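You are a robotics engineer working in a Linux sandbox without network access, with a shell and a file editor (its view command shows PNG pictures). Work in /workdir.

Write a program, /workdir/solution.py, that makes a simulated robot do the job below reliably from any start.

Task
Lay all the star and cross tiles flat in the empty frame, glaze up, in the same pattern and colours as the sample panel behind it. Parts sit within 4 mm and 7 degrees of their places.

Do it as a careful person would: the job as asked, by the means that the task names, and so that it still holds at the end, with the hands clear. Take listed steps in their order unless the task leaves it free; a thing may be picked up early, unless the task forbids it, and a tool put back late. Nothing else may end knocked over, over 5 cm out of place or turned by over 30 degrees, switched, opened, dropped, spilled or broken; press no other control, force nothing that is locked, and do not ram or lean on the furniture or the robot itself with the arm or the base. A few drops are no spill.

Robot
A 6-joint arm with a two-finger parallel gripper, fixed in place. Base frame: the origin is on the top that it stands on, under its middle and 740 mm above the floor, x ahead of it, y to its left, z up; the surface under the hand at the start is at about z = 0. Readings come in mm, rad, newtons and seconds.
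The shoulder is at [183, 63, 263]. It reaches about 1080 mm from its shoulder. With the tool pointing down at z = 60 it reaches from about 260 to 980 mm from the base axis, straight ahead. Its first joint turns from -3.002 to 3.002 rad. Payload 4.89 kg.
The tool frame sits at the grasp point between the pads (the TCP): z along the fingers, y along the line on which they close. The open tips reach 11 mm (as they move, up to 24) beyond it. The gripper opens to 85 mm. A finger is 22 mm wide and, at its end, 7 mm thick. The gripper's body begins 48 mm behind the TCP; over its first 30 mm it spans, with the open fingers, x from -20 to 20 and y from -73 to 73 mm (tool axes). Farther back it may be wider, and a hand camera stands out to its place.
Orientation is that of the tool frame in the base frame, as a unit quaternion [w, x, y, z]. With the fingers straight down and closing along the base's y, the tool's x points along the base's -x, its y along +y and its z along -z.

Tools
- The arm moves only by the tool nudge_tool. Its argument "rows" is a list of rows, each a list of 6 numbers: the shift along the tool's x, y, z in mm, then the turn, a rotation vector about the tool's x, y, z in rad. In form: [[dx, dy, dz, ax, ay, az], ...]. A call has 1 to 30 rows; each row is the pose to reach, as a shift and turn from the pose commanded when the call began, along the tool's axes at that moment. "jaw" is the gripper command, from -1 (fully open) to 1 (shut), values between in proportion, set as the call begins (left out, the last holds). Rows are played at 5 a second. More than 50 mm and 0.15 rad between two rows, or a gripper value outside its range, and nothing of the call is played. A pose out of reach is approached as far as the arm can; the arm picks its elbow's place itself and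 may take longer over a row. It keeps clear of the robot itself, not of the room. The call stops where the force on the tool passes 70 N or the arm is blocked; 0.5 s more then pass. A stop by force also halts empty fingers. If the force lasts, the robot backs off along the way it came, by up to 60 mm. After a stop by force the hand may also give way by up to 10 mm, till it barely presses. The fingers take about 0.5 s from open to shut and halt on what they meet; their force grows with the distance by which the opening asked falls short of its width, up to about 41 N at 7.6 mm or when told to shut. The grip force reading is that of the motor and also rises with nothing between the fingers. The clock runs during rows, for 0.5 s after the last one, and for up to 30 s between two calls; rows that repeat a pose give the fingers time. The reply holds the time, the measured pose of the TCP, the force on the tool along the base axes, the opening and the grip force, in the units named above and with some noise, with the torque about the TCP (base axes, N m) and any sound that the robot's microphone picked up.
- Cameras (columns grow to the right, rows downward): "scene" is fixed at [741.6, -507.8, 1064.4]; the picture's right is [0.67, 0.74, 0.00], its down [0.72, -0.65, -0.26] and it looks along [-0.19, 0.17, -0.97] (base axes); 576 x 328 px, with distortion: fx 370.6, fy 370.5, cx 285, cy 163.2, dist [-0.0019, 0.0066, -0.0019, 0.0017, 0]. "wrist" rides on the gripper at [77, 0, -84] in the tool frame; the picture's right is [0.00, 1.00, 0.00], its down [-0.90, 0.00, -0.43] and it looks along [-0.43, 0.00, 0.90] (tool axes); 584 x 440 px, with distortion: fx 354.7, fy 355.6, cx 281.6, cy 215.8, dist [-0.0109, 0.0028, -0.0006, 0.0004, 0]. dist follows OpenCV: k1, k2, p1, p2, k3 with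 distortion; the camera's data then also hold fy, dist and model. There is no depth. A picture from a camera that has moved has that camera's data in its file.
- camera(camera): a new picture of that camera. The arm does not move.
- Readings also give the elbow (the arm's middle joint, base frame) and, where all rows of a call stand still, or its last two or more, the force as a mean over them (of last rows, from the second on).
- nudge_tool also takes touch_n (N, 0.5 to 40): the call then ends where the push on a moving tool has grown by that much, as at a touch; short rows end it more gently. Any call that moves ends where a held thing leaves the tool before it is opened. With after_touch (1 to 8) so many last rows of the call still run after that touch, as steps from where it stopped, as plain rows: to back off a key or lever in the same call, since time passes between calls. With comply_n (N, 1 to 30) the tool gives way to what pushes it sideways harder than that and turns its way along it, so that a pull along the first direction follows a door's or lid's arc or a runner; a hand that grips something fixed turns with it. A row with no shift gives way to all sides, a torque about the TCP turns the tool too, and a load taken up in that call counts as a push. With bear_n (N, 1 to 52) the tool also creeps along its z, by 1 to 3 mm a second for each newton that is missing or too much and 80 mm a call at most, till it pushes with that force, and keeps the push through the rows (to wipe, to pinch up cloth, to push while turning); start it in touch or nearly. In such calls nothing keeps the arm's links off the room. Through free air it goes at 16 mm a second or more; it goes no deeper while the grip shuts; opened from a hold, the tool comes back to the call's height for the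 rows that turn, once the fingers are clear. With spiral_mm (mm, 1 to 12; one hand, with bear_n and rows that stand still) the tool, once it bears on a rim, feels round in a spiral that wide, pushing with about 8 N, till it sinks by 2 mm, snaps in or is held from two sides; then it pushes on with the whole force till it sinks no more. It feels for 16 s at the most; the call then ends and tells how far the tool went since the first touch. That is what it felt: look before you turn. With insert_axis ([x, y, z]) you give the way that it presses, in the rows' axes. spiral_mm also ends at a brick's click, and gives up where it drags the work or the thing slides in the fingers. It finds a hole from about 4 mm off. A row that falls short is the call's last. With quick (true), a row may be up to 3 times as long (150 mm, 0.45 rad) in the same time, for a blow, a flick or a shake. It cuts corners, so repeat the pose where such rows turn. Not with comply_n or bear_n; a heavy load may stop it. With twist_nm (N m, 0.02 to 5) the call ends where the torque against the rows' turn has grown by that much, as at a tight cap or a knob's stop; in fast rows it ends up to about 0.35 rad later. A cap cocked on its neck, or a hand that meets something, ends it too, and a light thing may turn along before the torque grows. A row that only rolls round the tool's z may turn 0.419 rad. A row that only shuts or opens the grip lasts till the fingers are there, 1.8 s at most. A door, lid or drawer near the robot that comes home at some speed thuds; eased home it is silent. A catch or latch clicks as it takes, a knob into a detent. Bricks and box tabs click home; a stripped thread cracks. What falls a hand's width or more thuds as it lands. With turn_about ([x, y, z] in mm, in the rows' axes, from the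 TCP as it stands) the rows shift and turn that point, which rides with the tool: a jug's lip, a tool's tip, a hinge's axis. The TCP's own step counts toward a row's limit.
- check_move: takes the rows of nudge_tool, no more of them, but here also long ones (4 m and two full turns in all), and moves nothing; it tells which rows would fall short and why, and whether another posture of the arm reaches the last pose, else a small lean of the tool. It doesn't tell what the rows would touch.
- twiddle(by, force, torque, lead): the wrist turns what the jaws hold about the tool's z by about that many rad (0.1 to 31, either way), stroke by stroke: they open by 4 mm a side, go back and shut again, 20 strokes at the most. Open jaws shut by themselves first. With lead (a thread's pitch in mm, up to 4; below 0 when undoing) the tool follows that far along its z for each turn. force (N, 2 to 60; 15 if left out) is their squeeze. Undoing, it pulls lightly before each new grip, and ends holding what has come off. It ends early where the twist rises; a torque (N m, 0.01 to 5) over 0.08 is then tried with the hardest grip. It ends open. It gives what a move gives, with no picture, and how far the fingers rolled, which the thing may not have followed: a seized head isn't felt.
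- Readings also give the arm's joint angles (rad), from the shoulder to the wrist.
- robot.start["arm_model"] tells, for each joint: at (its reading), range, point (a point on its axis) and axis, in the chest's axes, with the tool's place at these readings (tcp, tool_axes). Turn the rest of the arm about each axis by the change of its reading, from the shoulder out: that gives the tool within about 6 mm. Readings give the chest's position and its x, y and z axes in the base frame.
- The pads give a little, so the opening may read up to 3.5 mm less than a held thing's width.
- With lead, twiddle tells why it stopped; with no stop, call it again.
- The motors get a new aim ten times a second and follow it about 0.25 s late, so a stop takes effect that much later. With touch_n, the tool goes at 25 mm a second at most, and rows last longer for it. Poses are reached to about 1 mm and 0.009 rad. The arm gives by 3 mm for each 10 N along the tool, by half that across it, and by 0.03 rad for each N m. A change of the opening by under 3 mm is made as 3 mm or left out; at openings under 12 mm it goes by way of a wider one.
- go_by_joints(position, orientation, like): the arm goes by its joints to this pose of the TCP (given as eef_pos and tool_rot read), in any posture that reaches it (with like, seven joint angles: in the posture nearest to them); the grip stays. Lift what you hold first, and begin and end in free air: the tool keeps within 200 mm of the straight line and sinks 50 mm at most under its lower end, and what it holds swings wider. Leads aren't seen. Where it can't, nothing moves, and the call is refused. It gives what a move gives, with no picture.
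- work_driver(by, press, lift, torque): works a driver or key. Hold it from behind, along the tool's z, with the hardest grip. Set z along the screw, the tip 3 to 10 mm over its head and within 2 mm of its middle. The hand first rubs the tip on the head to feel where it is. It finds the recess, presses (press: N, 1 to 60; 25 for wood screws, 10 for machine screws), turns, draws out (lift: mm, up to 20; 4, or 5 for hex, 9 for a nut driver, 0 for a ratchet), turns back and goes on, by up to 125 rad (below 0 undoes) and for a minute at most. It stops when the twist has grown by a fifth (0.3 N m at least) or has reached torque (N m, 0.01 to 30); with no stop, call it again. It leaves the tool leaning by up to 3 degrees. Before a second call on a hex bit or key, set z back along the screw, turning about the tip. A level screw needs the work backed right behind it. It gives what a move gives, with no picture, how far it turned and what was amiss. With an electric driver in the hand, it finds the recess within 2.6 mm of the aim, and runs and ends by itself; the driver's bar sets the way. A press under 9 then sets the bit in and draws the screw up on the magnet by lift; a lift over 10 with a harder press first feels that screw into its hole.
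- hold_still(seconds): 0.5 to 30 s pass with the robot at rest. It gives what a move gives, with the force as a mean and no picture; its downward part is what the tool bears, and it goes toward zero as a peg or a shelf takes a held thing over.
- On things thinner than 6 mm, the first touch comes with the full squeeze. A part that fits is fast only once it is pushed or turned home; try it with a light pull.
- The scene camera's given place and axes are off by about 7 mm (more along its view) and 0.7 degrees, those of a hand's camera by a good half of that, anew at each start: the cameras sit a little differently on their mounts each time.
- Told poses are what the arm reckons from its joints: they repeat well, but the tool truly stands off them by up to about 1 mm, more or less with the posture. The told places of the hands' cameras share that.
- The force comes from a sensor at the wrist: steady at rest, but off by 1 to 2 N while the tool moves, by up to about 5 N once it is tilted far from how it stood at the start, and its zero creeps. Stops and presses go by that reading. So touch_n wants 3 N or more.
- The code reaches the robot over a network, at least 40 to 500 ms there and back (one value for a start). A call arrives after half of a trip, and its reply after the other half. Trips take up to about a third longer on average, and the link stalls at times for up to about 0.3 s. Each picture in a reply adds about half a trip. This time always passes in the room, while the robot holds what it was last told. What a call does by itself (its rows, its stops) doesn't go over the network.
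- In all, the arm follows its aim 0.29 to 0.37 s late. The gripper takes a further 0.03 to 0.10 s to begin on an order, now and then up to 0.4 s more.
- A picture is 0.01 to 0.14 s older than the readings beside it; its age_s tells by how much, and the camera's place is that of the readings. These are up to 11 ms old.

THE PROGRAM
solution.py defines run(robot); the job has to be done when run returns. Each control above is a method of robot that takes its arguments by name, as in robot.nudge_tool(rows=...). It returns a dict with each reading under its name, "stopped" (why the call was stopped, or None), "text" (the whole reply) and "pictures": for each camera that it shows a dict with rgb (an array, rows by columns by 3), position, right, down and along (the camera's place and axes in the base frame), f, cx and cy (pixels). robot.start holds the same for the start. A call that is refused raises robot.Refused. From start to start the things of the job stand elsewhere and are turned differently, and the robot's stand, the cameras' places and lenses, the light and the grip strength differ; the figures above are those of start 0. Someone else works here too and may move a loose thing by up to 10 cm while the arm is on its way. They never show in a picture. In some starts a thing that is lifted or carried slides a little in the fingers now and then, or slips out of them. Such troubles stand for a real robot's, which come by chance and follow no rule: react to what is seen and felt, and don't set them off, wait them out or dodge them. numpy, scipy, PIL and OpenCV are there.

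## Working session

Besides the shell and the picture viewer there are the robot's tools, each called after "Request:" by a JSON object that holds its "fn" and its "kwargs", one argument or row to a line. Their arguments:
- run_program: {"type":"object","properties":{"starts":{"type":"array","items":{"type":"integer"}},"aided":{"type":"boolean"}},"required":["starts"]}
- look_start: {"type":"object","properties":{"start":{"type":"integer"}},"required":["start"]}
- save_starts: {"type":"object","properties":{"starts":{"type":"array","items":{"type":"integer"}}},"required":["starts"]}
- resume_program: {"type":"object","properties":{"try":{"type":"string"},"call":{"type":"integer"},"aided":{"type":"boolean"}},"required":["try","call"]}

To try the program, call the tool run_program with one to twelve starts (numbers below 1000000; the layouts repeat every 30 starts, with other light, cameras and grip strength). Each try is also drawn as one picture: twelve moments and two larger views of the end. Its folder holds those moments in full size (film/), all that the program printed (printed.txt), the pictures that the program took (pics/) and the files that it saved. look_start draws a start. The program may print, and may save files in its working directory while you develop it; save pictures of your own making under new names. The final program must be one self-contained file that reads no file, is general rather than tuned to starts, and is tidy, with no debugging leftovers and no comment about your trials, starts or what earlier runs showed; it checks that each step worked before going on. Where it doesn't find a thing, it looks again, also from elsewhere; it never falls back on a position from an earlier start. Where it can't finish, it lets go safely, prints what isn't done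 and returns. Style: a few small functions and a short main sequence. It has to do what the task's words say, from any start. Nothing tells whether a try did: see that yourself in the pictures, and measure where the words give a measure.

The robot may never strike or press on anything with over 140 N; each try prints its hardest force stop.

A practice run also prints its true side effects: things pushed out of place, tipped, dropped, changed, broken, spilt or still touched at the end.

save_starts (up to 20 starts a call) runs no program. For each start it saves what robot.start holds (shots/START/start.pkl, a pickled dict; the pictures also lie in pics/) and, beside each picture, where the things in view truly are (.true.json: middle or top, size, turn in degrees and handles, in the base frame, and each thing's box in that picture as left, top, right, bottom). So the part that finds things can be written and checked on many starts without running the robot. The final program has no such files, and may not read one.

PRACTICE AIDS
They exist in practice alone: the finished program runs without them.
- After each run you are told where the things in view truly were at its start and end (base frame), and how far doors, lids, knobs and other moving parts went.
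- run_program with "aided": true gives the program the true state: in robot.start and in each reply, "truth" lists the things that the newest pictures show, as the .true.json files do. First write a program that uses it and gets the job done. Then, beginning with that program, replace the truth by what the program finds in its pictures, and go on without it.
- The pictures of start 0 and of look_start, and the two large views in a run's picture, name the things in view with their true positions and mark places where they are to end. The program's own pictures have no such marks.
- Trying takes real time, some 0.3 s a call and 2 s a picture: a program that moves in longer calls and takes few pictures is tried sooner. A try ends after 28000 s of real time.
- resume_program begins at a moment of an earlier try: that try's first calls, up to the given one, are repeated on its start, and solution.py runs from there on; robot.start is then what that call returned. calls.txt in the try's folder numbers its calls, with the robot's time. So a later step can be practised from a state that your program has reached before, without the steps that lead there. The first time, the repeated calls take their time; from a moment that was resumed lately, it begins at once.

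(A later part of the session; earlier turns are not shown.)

```bash
cd /workdir && cp my/solution_final_v11.py solution.py; grep -vE "  held|STOP|  grasp cost" runs/052_start6/log.txt | cut -c1-170
```

```text
[5 1255s] FALLEN cross@@[114.7 413.2  10.6] low1.5 tip176 down-47 n58 -> None
[13 1296s] LOOK_FOR [114.9 413.7   3.6] {'cross': 1} -> {'cross': 2} ['white@[ -2.8 436.6  14. ] y5.5 s0.0', 'corner@[ 79.1 504.9  30. ] y-42.2 s0.0', 'corner@[197.6 399.
[38 1356s] HINTS [array([333.2, 571.9,  14. ])]
[42 1363s] FRAME REFOUND False [216.3 542.5  -0. ] 48.69
[48 1391s] LOOK_FOR [333.2 571.9  14. ] {'corner': 1, 'cross': 1} -> {'corner': 1, 'cross': 1} ['edge@[299. 524.  30.] y48.4 s0.0', 'edge@[246.2 462.   30. ] y46.7 s0.0',
[58 1424s] LOOK_FOR [172.1 487.4  14. ] {'corner': 1, 'cross': 1} -> {'corner': 1} ['edge@[299.2 522.7  30. ] y48.4 s0.0', 'yellow@[ 83.1 366.8  14. ] y16.9 s0.0', 'cross
[66 1437s] LOOK_FOR [261.  595.5  14. ] {'corner': 1} -> {'corner': 1} ['edge@[299.9 523.2  30. ] y48.5 s0.0', 'edge@[318.8 570.7  44.1] y-69.6 s0.9']
[75 1457s] LOOK_FOR [260.2 893.8  14. ] {'corner': 1} -> {'corner': 1} ['edge@[201.  937.6  14. ] y28.1 s0.0']
[85 1478s] LOOK_FOR [476.5 716.1  14. ] {'corner': 1} -> {'corner': 1} ['edge@[455.  773.7  14. ] y49.6 s0.0', 'cross@[486.1 723.8  14. ] y31.1 s0.0']
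[95 1512s] LOOK_FOR [ 85.2 649.4  14. ] {'corner': 1} -> {'corner': 1} []
[105 1552s] LOOK_FOR [-91.2 419.   14. ] {'corner': 1} -> {'corner': 1} ['blue@[-102.7  562.6   14. ] y33.8 s0.0', 'yellow@[-153.9  452.1   14. ] y15.7 s0.0', 'white@[-83
[113 1585s] LOOK_FOR [101.9 260.3  14. ] {'corner': 1} -> {'corner': 1} ['blue@[128.2 258.3  14. ] y10.3 s0.0', 'yellow@[ 82.7 367.9  14. ] y16.8 s0.0']
[121 1604s] LOOK_FOR [394.2 395.4  14. ] {'corner': 1} -> {'corner': 1} []
[130 1622s] LOOK_FOR [595.2 592.7  14. ] {'corner': 1} -> {'corner': 1} []
[139 1636s] LOOK_FOR [463.6 920.8  14. ] {'corner': 1} -> {'corner': 1} ['edge@[455.  773.7  14. ] y49.6 s0.0']
[148 1676s] LOOK_FOR [139.4 967.3  14. ] {'corner': 1} -> {'corner': 1} ['edge@[201.  937.3  14. ] y28.2 s0.0']
[156 1692s] LOOK_FOR [-208.5  528.3   14. ] {'corner': 1} -> {'corner': 1} ['blue@[-102.7  562.6   14. ] y33.8 s0.0', 'yellow@[-154.5  451.4   14. ] y15.7 s0.0']
[164 1714s] LOOK_FOR [-73.3 236.   14. ] {'corner': 1} -> {'corner': 1} ['white@[-83.2 352.7  14. ] y3.3 s0.0']
[172 1728s] LOOK_FOR [258.7 183.2  14. ] {'corner': 1} -> {'corner': 1} []
[172 1728s] survey 0 {'cross': 2} -> 17 {'corner': 1}
[176 1735s] FALLEN cross@@[118.8 419.6  33.3] low4.8 tip102 down46 n-127 -> cross@@[112.4 409.9  18.4] low0.7 tip158 down141 n-129
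[185 1779s]   set aside cross@@[264.5 340.2  10.5] low3.4 tip180 down114 n-125
[190 1785s] FALLEN cross@@[264.5 340.2  10.5] low3.4 tip180 down114 n-125 -> cross@@[264.9 341.1   7. ] low0.0 tip180 down-0 n-12
[198 1835s]   set aside cross@@[269.8 254.7  28. ] low0.7 tip90 down135 n168
[203 1842s] FALLEN cross@@[269.8 254.7  28. ] low0.7 tip90 down135 n168 -> cross@@[270.6 255.6  27.3] low-0.0 tip90 down135 n168
[203 1842s]   CAN TOPPLE True
[209 1878s]   TOPPLE True 0 [284.7 252.8 124.3]
[211 1879s] LOOK_FOR [284.7 252.8 124.3] {'cross': 1} -> {'corner': 1} ['cross@[301.2 248.8  14. ] y33.3 s0.0']
[216 1892s] CLOSE edge@[319.6 570.1  43.6] y-69.5 s9.0 -> edge@[318.5 571.1  43.9] y-69.6 s0.8
[224 1913s]   set aside edge@[388.  493.8  14.8] y-71.4 s0.3
[224 1913s] edge@[319.6 570.1  43.6] y-69.5 s9.0 -> 6 OPEN 3:2.0/1.0 4:2.1/0.1 5:4.4/0.0
[227 1920s] corner@[316.6 569.2  38. ] y-68.2 s5.8 -> 1 OPEN 1:4.4/0.1 3:2.0/1.0 5:4.3/0.4
[242 1950s] edge@[299.5 523.1  30. ] y48.2 s0.0 -> 5 ok 1:4.6/0.1 3:2.0/1.0 4:2.6/0.1 5:0.3/0.1
[258 1973s] edge@[249.6 461.9  30. ] y48.7 s0.0 -> 4 ok 1:4.6/0.1 3:2.4/1.2 4:0.2/0.1
[283 2020s] HINTS [array([328.7, 583.3,  14. ])]
[295 2044s] LOOK_FOR [101.  505.9  30. ] {'corner': 1} -> {'corner': 1} ['white@[ -3.1 436.8  14. ] y5.5 s0.0', 'yellow@[ 83.  367.4  14. ] y16.8 s0.0']
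[297 2046s] LOOK_FOR [331.7 576.3  30. ] {'corner': 1} -> {} ['edge@[389.8 493.5  14. ] y-72.3 s0.0', 'corner@[352.3 577.2  30. ] y138.1 s0.0']
[297 2046s] survey 2 {'corner': 2, 'edge': 3, 'cross': 2, 'white': 2, 'yellow': 2, 'blue': 2} -> 18 {}
[297 2046s] STOCK ['cross@[485.8 723.1  14. ] y30.9 s0.0', 'edge@[454.5 773.1  14. ] y49.5 s0.0', 'edge@[201.5 938.3  14. ] y28.2 s0.0', 'blue@[-103.1  562.3   14. ] y33.
[311 2069s] corner@[352.3 577.2  30. ] y138.1 s0.0 -> 1 ok 1:0.3/0.2 3:2.1/0.3
[327 2095s] edge@[389.8 493.5  14. ] y-72.3 s0.0 -> 8 ok 3:2.0/0.5 8:0.4/0.2
[341 2118s] cross@[301.2 248.9  14. ] y33.2 s0.0 -> 11 ok 3:2.0/0.5 11:0.3/0.1
[359 2144s] cross@[485.8 723.1  14. ] y30.9 s0.0 -> 10 ok 3:2.1/0.7 10:1.0/0.1
[377 2178s] edge@[454.6 773.4  14. ] y49.6 s0.0 -> 7 ok 3:2.1/0.7 7:0.8/0.2
[386 2201s]   set aside edge@[279.7 836.8  15.3] y18.8 s0.2
[386 2201s] edge@[201.5 938.3  14. ] y28.2 s0.0 -> 6 OPEN 3:2.1/0.7
[401 2229s] edge@[279.7 836.8  15.3] y18.8 s0.2 -> 6 OPEN 3:2.1/0.7 6:2.3/0.7
[405 2234s] inspect 10 0:0.1/0.4 1:1.4/0.1 2:0.5/0.5 3:2.0/0.9 4:1.1/0.2 5:1.3/0.1 6:2.5/0.6 7:1.0/0.2 8:0.8/0.1 9:0.6/0.2 10:1.2/0.2 11:0.5/0.3
[421 2257s] edge@[294.1 630.9  30. ] y138.0 s0.0 -> 6 OPEN 3:2.0/0.9 6:4.2/1.6
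[425 2261s] inspect 10 0:0.1/0.4 1:1.3/0.1 2:0.5/0.4 3:2.1/0.9 4:1.2/0.1 5:1.3/0.1 6:4.3/1.7 7:1.1/0.2 8:0.9/0.2 9:0.4/0.1 10:1.2/0.2 11:0.6/0.4
[440 2283s] edge@[292.5 629.9  30. ] y136.9 s0.0 -> 6 ok 3:2.1/0.9 6:0.6/1.3
[442 2285s] corner@[ 78.6 506.1  30. ] y-42.3 s0.0 -> 3 ok 3:1.9/1.0
[457 2307s] yellow@[ 83.  367.4  14. ] y16.8 s0.0 -> 16 ok 16:1.5/0.1
[473 2331s] white@[ -3.1 436.8  14. ] y5.5 s0.0 -> 17 ok 17:0.2/0.3
[482 2350s]   set aside blue@[138.2 332.   15.7] y18.8 s0.3
[482 2350s] blue@[127.6 258.8  14. ] y10.3 s0.0 -> 14 OPEN 
[496 2369s] blue@[138.2 332.   15.7] y18.8 s0.3 -> 14 ok 0:2.0/0.1 14:1.0/0.1
[504 2383s]   LAY FAILED 15 63.1
[506 2385s] LOOK_FOR [ 53.  527.1  62.9] {'blue': 1} -> {} ['blue@[-35.1 546.5  14. ] y26.0 s0.0']
[506 2385s] blue@[-103.1  562.3   14. ] y33.8 s0.0 -> 15 OPEN 0:2.0/0.1
[510 2389s] inspect 14 0:2.0/0.1 1:1.5/0.2 2:0.6/0.3 3:2.1/0.9 4:1.2/0.1 5:1.4/0.1 6:0.6/1.3 7:0.9/0.3 8:0.9/0.4 9:0.8/0.0 10:1.2/0.1 11:0.4/1.0 14:0.8/0.2 16:1.3/0.2 17:
[512 2392s] corner@[ 79.2 505.5  30. ] y-42.3 s0.0 -> 3 ok 0:2.0/0.1 3:2.0/0.9
[526 2412s] blue@[-35.1 546.5  14. ] y26.0 s0.0 -> 15 ok 0:2.0/0.1 15:1.1/0.1
[534 2425s]   LAY FAILED 12 63.1
[536 2427s] LOOK_FOR [ 18.2 390.6  61.8] {'white': 1} -> {} ['white@[-65.8 360.1  14. ] y-1.5 s0.0']
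[536 2427s] white@[-83.8 352.8  14. ] y3.3 s0.0 -> 12 OPEN 0:2.0/0.1
[540 2432s] inspect 16 0:2.0/0.1 1:1.5/0.2 2:0.6/0.3 3:1.5/0.7 4:1.0/0.1 5:1.4/0.3 6:0.7/1.3 7:0.8/0.4 8:0.6/0.5 9:0.8/0.1 10:1.1/0.0 11:0.4/0.9 14:0.8/0.2 15:1.0/0.0 16:
[554 2454s] white@[-65.8 360.1  14. ] y-1.5 s0.0 -> 12 ok 12:0.6/0.8
[568 2476s] yellow@[-153.5  452.1   14. ] y15.8 s0.0 -> 13 ok 13:1.1/0.3
[572 2481s] inspect 18 0:0.7/0.4 1:1.6/0.1 2:0.7/0.4 3:1.4/0.8 4:0.6/0.1 5:1.5/0.4 6:0.7/1.3 7:0.7/0.3 8:0.6/0.6 9:0.7/0.0 10:1.1/0.1 11:0.7/1.0 12:0.5/0.7 13:0.8/0.2 14:
[572 2481s] real 1238 cpu 333
```

```bash
cd /workdir && ls && cp -r src src_v14 2>/dev/null; ls src_v14; cat build.sh; grep -n STOP runs/052_start6/log.txt; cat my/seq.sh; ls runs/052_start6 | head -30
```

```text
build.sh
my
pics
rec.pkl
runs
shots
solution.py
src
src_v1
src_v10
src_v11
src_v12
src_v12b
src_v13
src_v2
src_v3
src_v4
src_v5
src_v6
src_v7
src_v8
src_v9
start0
dev_drop.py
dev_fall.py
dev_tail.py
p1_things.py
p2_vision.py
p3_arm.py
p4_job.py
#!/bin/bash
cd /workdir/src
cat p1_things.py p2_vision.py p3_arm.py p4_job.py > /workdir/solution.py
[ "$1" = final ] || cat dev_tail.py >> /workdir/solution.py
[ "$1" = drop ] && (echo "_SEED = ${2:-0}"; cat dev_drop.py) >> /workdir/solution.py
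[ "$1" = fall ] && (echo "_CASES = $2"; cat dev_fall.py) >> /workdir/solution.py
true
23:[183 1775s] STOP stopped in row 19: the force on the tool changed by as much as was asked; the commanded pose now lies on the r [264.9, 340.5, 28.9] [-0.2, -0.2, 0.2] 51.1
91:[503 2382s] STOP stopped in row 6: the held thing left the tool; the commanded pose is now the measured one [52.8, 527.0, 62.9] [0.4, -0.6, 0.1] 63.1
101:[533 2424s] STOP stopped in row 5: the held thing left the tool; the commanded pose is now the measured one [18.1, 390.5, 61.8] [0.1, -0.6, -0.6] 63.1
for d in runs/$1_start*; do echo "== $d"; awk '{c=substr($4,1,2); if(c=="nu")printf "."; else if(c=="ca")printf "c"; else if(c=="ch")printf " k"; else printf "[H%s]",$1} END{print ""}' $d/calls.txt; done
calls.txt
film
film.png
log.txt
pics
printed.txt
rec.pkl
solution.py
```

```bash
cd /workdir && cat src/p3_arm.py
```

```text
# ---------------------------------------------------------------- the arm

SHOULDER_AXIS = np.array([60.0, 0.0, 263.0])
UPPER_ARM, FOREARM, WRIST_OFFSET, WRIST_LINK, HAND = 425.0, 392.0, 134.0, 100.0, 242.0
SPAN, SWING_LIMIT, ROLL_LIMIT = (154.0, 800.0), 2.1, 2.88    # shoulder to wrist; first and last joint
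OWN_BODY = [((-125, -245, 60), (152, 115, 102)), ((-10, -70, 0), (130, 70, 330))]    # plate and column
POST, POST_BERTH = (-57.0, -188.0), 65.0    # the post on the plate, and how far the robot keeps from it
OPEN, CRUISE = 85.0, 70.0    # the widest opening; the least height of the TCP when it travels


class Stuck(Exception):
    """The job can't go on."""


def hand_pose(yaw, tilt=0.0):
    """Fingers down, camera looking along yaw; a positive tilt turns the fingers toward the camera's side."""
    return level(yaw=yaw) @ pose(turn=(0, np.pi + tilt, 0))


def tip_reach(opening):
    """How far the fingertips stand beyond the TCP."""
    return np.interp(opening, [21, 34, 43, 55, 68, 77, 85], [24.1, 23.2, 22.1, 19.7, 16.7, 13.9, 11.0])


def finger_points(opening):
    """Points on the lower ends of the fingers, in the tool's axes."""
    profile = [(out, up) for up in range(0, 21, 4) for out in (0, np.interp(up, [0, 10, 20], [7.5, 10, 15]))]
    return np.array([[x, side * (opening / 2 + out), tip_reach(opening) - up]
                     for side in (-1, 1) for x in (-11, -4, 4, 11) for out, up in profile])


def hand_bodies(opening):
    """Convex bodies that cover the hand in the wrist picture, in the tool's axes."""
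    y, z = opening / 2, tip_reach(opening)
    pad = [(10, y, z - 0.5), (10, y + 9, z - 0.5), (11, y, z - 40), (14, y + 17, z - 20)]
    links = [(15, y + 2, z - 32), (17, y + 20, z - 22), (20, 0, -58), (20, y / 2 + 55, -45)]
    return [[(front * x, side * y, z) for x, y, z in body for front in (-1, 1)]
            for body in (pad, links) for side in (-1, 1)]


def wrist_axes(positions, fingers):
    """For tool positions and finger directions: the wrist, the shoulder's axis and the wrist link's."""
    wrist = positions - HAND * fingers
    x, y = (wrist - SHOULDER_AXIS)[:, :2].T
    swing = np.arctan2(y, x) - np.arcsin(np.minimum(WRIST_OFFSET / np.hypot(x, y), 1))
    side = np.c_[-np.sin(swing), np.cos(swing), 0 * swing]
    link = np.cross(fingers, side)
    return wrist, side, link / norm(link, axis=1, keepdims=True)


def roll_of(tools):
    """The last joint's angle at these tool poses."""
    link = wrist_axes(tools[:, :3, 3], tools[:, :3, 2])[2]
    return np.arctan2((link * tools[:, :3, 1]).sum(1), -(link * tools[:, :3, 0]).sum(1))


def arm_balls(tools):
    """Balls that cover arm and hand at these tool poses, and how far the joints are from their ends."""
    wrist, side, link = wrist_axes(tools[:, :3, 3], tools[:, :3, 2])
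    ahead, up = np.cross(side, [0, 0, 1]), np.array([0, 0, 1])
    far_end = wrist - WRIST_LINK * link - WRIST_OFFSET * side
    out, high = ((far_end - SHOULDER_AXIS) * ahead).sum(1), far_end[:, 2] - SHOULDER_AXIS[2]
    span = np.hypot(out, high)
    lean = np.arctan2(out, high) - np.arccos(np.clip(
        (UPPER_ARM ** 2 + span ** 2 - FOREARM ** 2) / (2 * UPPER_ARM * span), -1, 1))
    elbow = SHOULDER_AXIS + UPPER_ARM * (np.sin(lean)[:, None] * ahead + np.cos(lean)[:, None] * up)

    def on_tool(*point):
        return tools[:, :3, :3] @ point + tools[:, :3, 3]

    rods = [((SHOULDER_AXIS + elbow) / 2 + 138 * side, elbow + 138 * side, 55, 5),
            (elbow + 20 * side, elbow + 147 * side, 58, 3), (elbow + 7 * side, far_end + 7 * side, 42, 10),
            (far_end - 13 * side, far_end + 134 * side, 44, 5), (wrist - 110 * link, wrist + 10 * link, 44, 4),
            (on_tool(0, 0, -HAND - 20), on_tool(0, 0, -95), 43, 5), (on_tool(50, 0, -100), on_tool(80, 0, -95), 26, 2),
            (on_tool(0, -50, -55), on_tool(0, 50, -55), 25, 4), (on_tool(0, -40, -10), on_tool(0, 40, -10), 16, 4)]
    centres = np.stack([a + s * (b - a) for a, b, _, n in rods for s in np.linspace(0, 1, n)], 1)
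    radii = np.array([radius for _, _, radius, n in rods for _ in range(n)])
    sideways, swing = abs((tools[:, :3, 2] * side).sum(1)), abs(np.arctan2(ahead[:, 1], ahead[:, 0]))
    spare = np.min([span - SPAN[0], SPAN[1] - span, out - 60, 300 * (SWING_LIMIT - swing),
                    300 * (ROLL_LIMIT - abs(roll_of(tools))), 300 * (0.76 - sideways)], 0)
    return centres, radii, spare


def box_gap(points, low, high):
    beyond = np.maximum(np.subtract(low, points), points - np.array(high))
    return norm(np.maximum(beyond, 0), axis=-1) + np.minimum(beyond.max(-1), 0)


def clearance(tools, panels):
    """The room that the arm has at each tool pose; below zero where it has none or can't reach.

    The sample leans on a stand, and the table ends at a wall behind that.  The last balls are the gripper's,
    which may come near the table; what the fingers meet down there is left to finger_gap.
    """
    tools = np.asarray(tools)
    centres, radii, spare = arm_balls(tools)
    gaps = [box_gap(centres, *box) - radii for box in OWN_BODY]
    gaps.append(norm(centres[..., :2] - POST, axis=-1) - POST_BERTH - radii)
    gaps.append(centres[:, :-8, 2] - radii[:-8] - 15)
    for panel in panels:
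        on_table = apply(inv(beneath(panel)), centres)
        gaps += [box_gap(apply(inv(panel), centres), (-140, -100, -30), (140, 100, 0)) - radii,
                 box_gap(on_table[:, :-4], (*FOOT[0], 0), (*FOOT[2], FOOT_TOP)) - radii[:-4],
                 box_gap(on_table, (-140, 20, 0), (140, 115, 160)) - radii,
                 190 - on_table[..., 1] - radii]
    return np.minimum(np.hstack(gaps).min(1), np.where(spare > 0, 15 + spare, spare))


def path(start, goal, step, turn=0.13):
    """Evenly spaced tool poses along a straight line, rolling the way the last joint allows."""
    ends = np.array([start, goal])
    rolls = roll_of(ends)

    def at(s):
        def blend(pair):
            return np.outer(1 - s, pair[0]) + np.outer(s, pair[1])

        position, z, roll = blend(ends[:, :3, 3]), blend(ends[:, :3, 2]), blend(rolls)
        z /= norm(z, axis=1, keepdims=True)
        link = wrist_axes(position, z)[2]
        x = -np.cos(roll) * link - np.sin(roll) * np.cross(z, link)
        tools = np.tile(np.eye(4), (len(s), 1, 1))
        tools[:, :3] = np.stack([x, np.cross(z, x), z, position], 2)
        return tools

    fine = np.linspace(0, 1, 41)
    tools = at(fine)
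    turns = Rotation.from_matrix(tools[:, :3, :3])
    effort = np.maximum(norm(np.diff(tools[:, :3, 3], axis=0), axis=1) / step,
                        (turns[:-1].inv() * turns[1:]).magnitude() / turn)
    effort = np.r_[0, np.cumsum(effort + 1e-9)]
    return list(at(np.interp(np.linspace(0, effort[-1], int(effort[-1]) + 2)[1:], effort, fine)))


class Arm:
    """Moves the hand and takes its pictures."""

    def __init__(self, robot):
        self.robot, self.mount, self.panels, self.hub, self.asked = robot, np.eye(4), [], None, OPEN
        self.read(robot.start)
        self.camera = inv(self.tool) @ told_pose(robot.start["pictures"]["wrist"])

    def read(self, reply):
        self.tool = pose(reply["eef_pos"], Rotation.from_quat(np.roll(reply["tool_rot"], -1)).as_rotvec())
        self.opening, self.stopped = reply["opening"], reply["stopped"]

    def holds(self):
        return self.opening > self.asked + 4

    def look(self):
        """A wrist view, taken once the arm is at rest, as a picture is older than the pose told with it."""
        time.sleep(0.35)
        picture = self.robot.camera(camera="wrist")["pictures"]["wrist"]
        self.tool = told_pose(picture) @ inv(self.camera)
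        return View(picture, self.mount, [apply(self.tool, body) for body in hand_bodies(self.opening)])

    def rows(self, tools):
        return [difference(self.tool, tool).tolist() for tool in tools]

    def follow(self, tools, opening=None, **options):
        """Plays tool poses; False where the robot stopped on the way."""
        if opening is not None:
            options["jaw"], self.asked = float(np.clip(1 - 2 * opening / OPEN, -1, 1)), min(opening, OPEN)
        while tools:
            tools = path(self.tool, tools[0], 46, 0.143) + tools[1:]
            self.read(self.robot.nudge_tool(rows=self.rows(tools[:23]), **options))
            if self.stopped:
                self.read(self.robot.hold_still(seconds=0.5))
                return False
            tools = tools[23:]
        return True

    def route(self, goal, height):
        """The shortest clear way to a pose that crosses the table with the TCP at this height or above.

        Where the arm's reach doesn't allow going straight up so far, the way climbs on a slope.
        """
        ways = []
        for z in (height, height + 50, 260, CRUISE):
            a, b = (raised(T, max(0, z - T[2, 3])) for T in (self.tool, goal))
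            ways.append([a, b, goal])
            for T in (a, b) if self.hub is not None else ():
                middle = level(*self.hub[:2], max(height, min(a[2, 3], b[2, 3]))) @ hand_pose(heading(T) + np.pi)
                ways.append([a, middle, b, goal])
        wanted = min(25, *clearance([self.tool, goal], self.panels)) - 3
        best = 5, None
        for way in ways:
            legs = [(a, b) for a, b in zip([self.tool] + way, way) if norm(difference(a, b)) > 1e-6]
            tools = [T for leg in legs for T in path(*leg, 42)] or [goal]
            room = clearance(tools, self.panels).min()
            if room >= wanted:
                return tools
            best = max(best, (room, tools), key=lambda option: option[0])
        return best[1]

    def travel(self, goal, height=CRUISE):
        """Goes to a pose through free air, opening the hand if it is empty; True once it is there."""
        tools = self.route(goal, height)
        if tools is None or not self.follow(tools, None if self.holds() else OPEN):
            return False
        return norm(difference(self.tool, goal)[:3]) < 10

    def back_out(self, height):
        """From a tight spot, rises to a height and shifts the hand, unturned, to where the arm has more room."""
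        top = raised(self.tool, max(0, height - self.tool[2, 3]))
        room = clearance([self.tool, top], self.panels).min()
        ways = [path(top, pose(shift) @ top, 25) for shift in lifted(220 * circle(18))]
        ways = [way for way in ways if clearance(way, self.panels).min() > room - 2]
        if room < 35 and ways:
            self.follow([top] + max(ways, key=lambda way: clearance(way, self.panels).sum()))

    def can_reach(self, *tools):
        return "would fall short" not in self.robot.check_move(rows=self.rows(tools))["text"]

    def settle(self, goal, within, **options):
        """Works off what a move has left over; False where the robot stopped or falls short."""
        for _ in range(4):
            off = difference(self.tool, goal)
            if norm(off[:2]) < within and abs(off[2]) < within and norm(off[3:]) < within / 50:
                break
            if not self.follow(path(self.tool, goal, 20), **options):
                return False
        return norm(difference(self.tool, goal)[:3]) < 2.5

    def lower(self, goal, within):
        """Goes down to a pose, the last part slowly; False where it touched something first."""
        near = raised(goal, np.clip(self.tool[2, 3] - goal[2, 3], 0, 20))
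        return (self.follow(path(self.tool, near, 5) + path(near, goal, 2), touch_n=4)
                and self.settle(goal, within, touch_n=4))

    def sink(self):
        """Goes straight down till what it holds rests on something."""
        self.follow(path(self.tool, raised(self.tool, 20 - self.tool[2, 3]), 3), touch_n=4)

    def grip(self, width=0.0):
        """Grips with the full force, but lets the fingers, which lengthen as they close, go little further."""
        self.follow([self.tool] * 3, width - 14 if width > 26 else 0)

    def rise(self, dz, opening=None):
        """Goes straight up, after the fingers have moved if an opening is given."""
        wait, off = [] if opening is None else [self.tool] * 4, raised(self.tool, 6)
        return self.follow(wait + [off] + path(off, raised(self.tool, dz), 20), opening)

    def aim(self, point, distance, direction=(0, 0, -1), yaws=np.arange(0, 360, 30) * DEG, unlike=()):
        """Brings a point into the upper middle of the wrist picture and returns that view, or None.

        The camera keeps away from where it stood for the views given as unlike.
        """
        lens = self.camera @ self.mount
        ray = lens[:3, :3] @ [0, -0.1, 1]
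        tools = np.array([hand_pose(yaw, tilt * DEG) for yaw in yaws for tilt in (-35, -20, -5, 10, 20, 35, 50)])
        tools[:, :3, 3] = point - tools[:, :3, :3] @ (lens[:3, 3] + distance * ray)
        room = clearance(tools, self.panels)
        askew = np.arccos(np.clip(tools[:, :3, :3] @ ray @ direction / norm(ray) / norm(direction), -1, 1))
        cost = askew / 0.25 + abs(roll_of(tools) - roll_of(self.tool[None])) + np.maximum(50 - room, 0) / 10
        usable = (room > 20) & (tools[:, 2, 3] > 85)
        for view in filter(None, unlike):
            cost += 10 * (norm((tools @ lens)[:, :3, 3] - view.eye, axis=1) < 0.45 * distance)
        for k in [k for k in np.argsort(cost) if usable[k]][:9:3]:
            if self.travel(tools[k], 85):
                return self.look()
        return None
```

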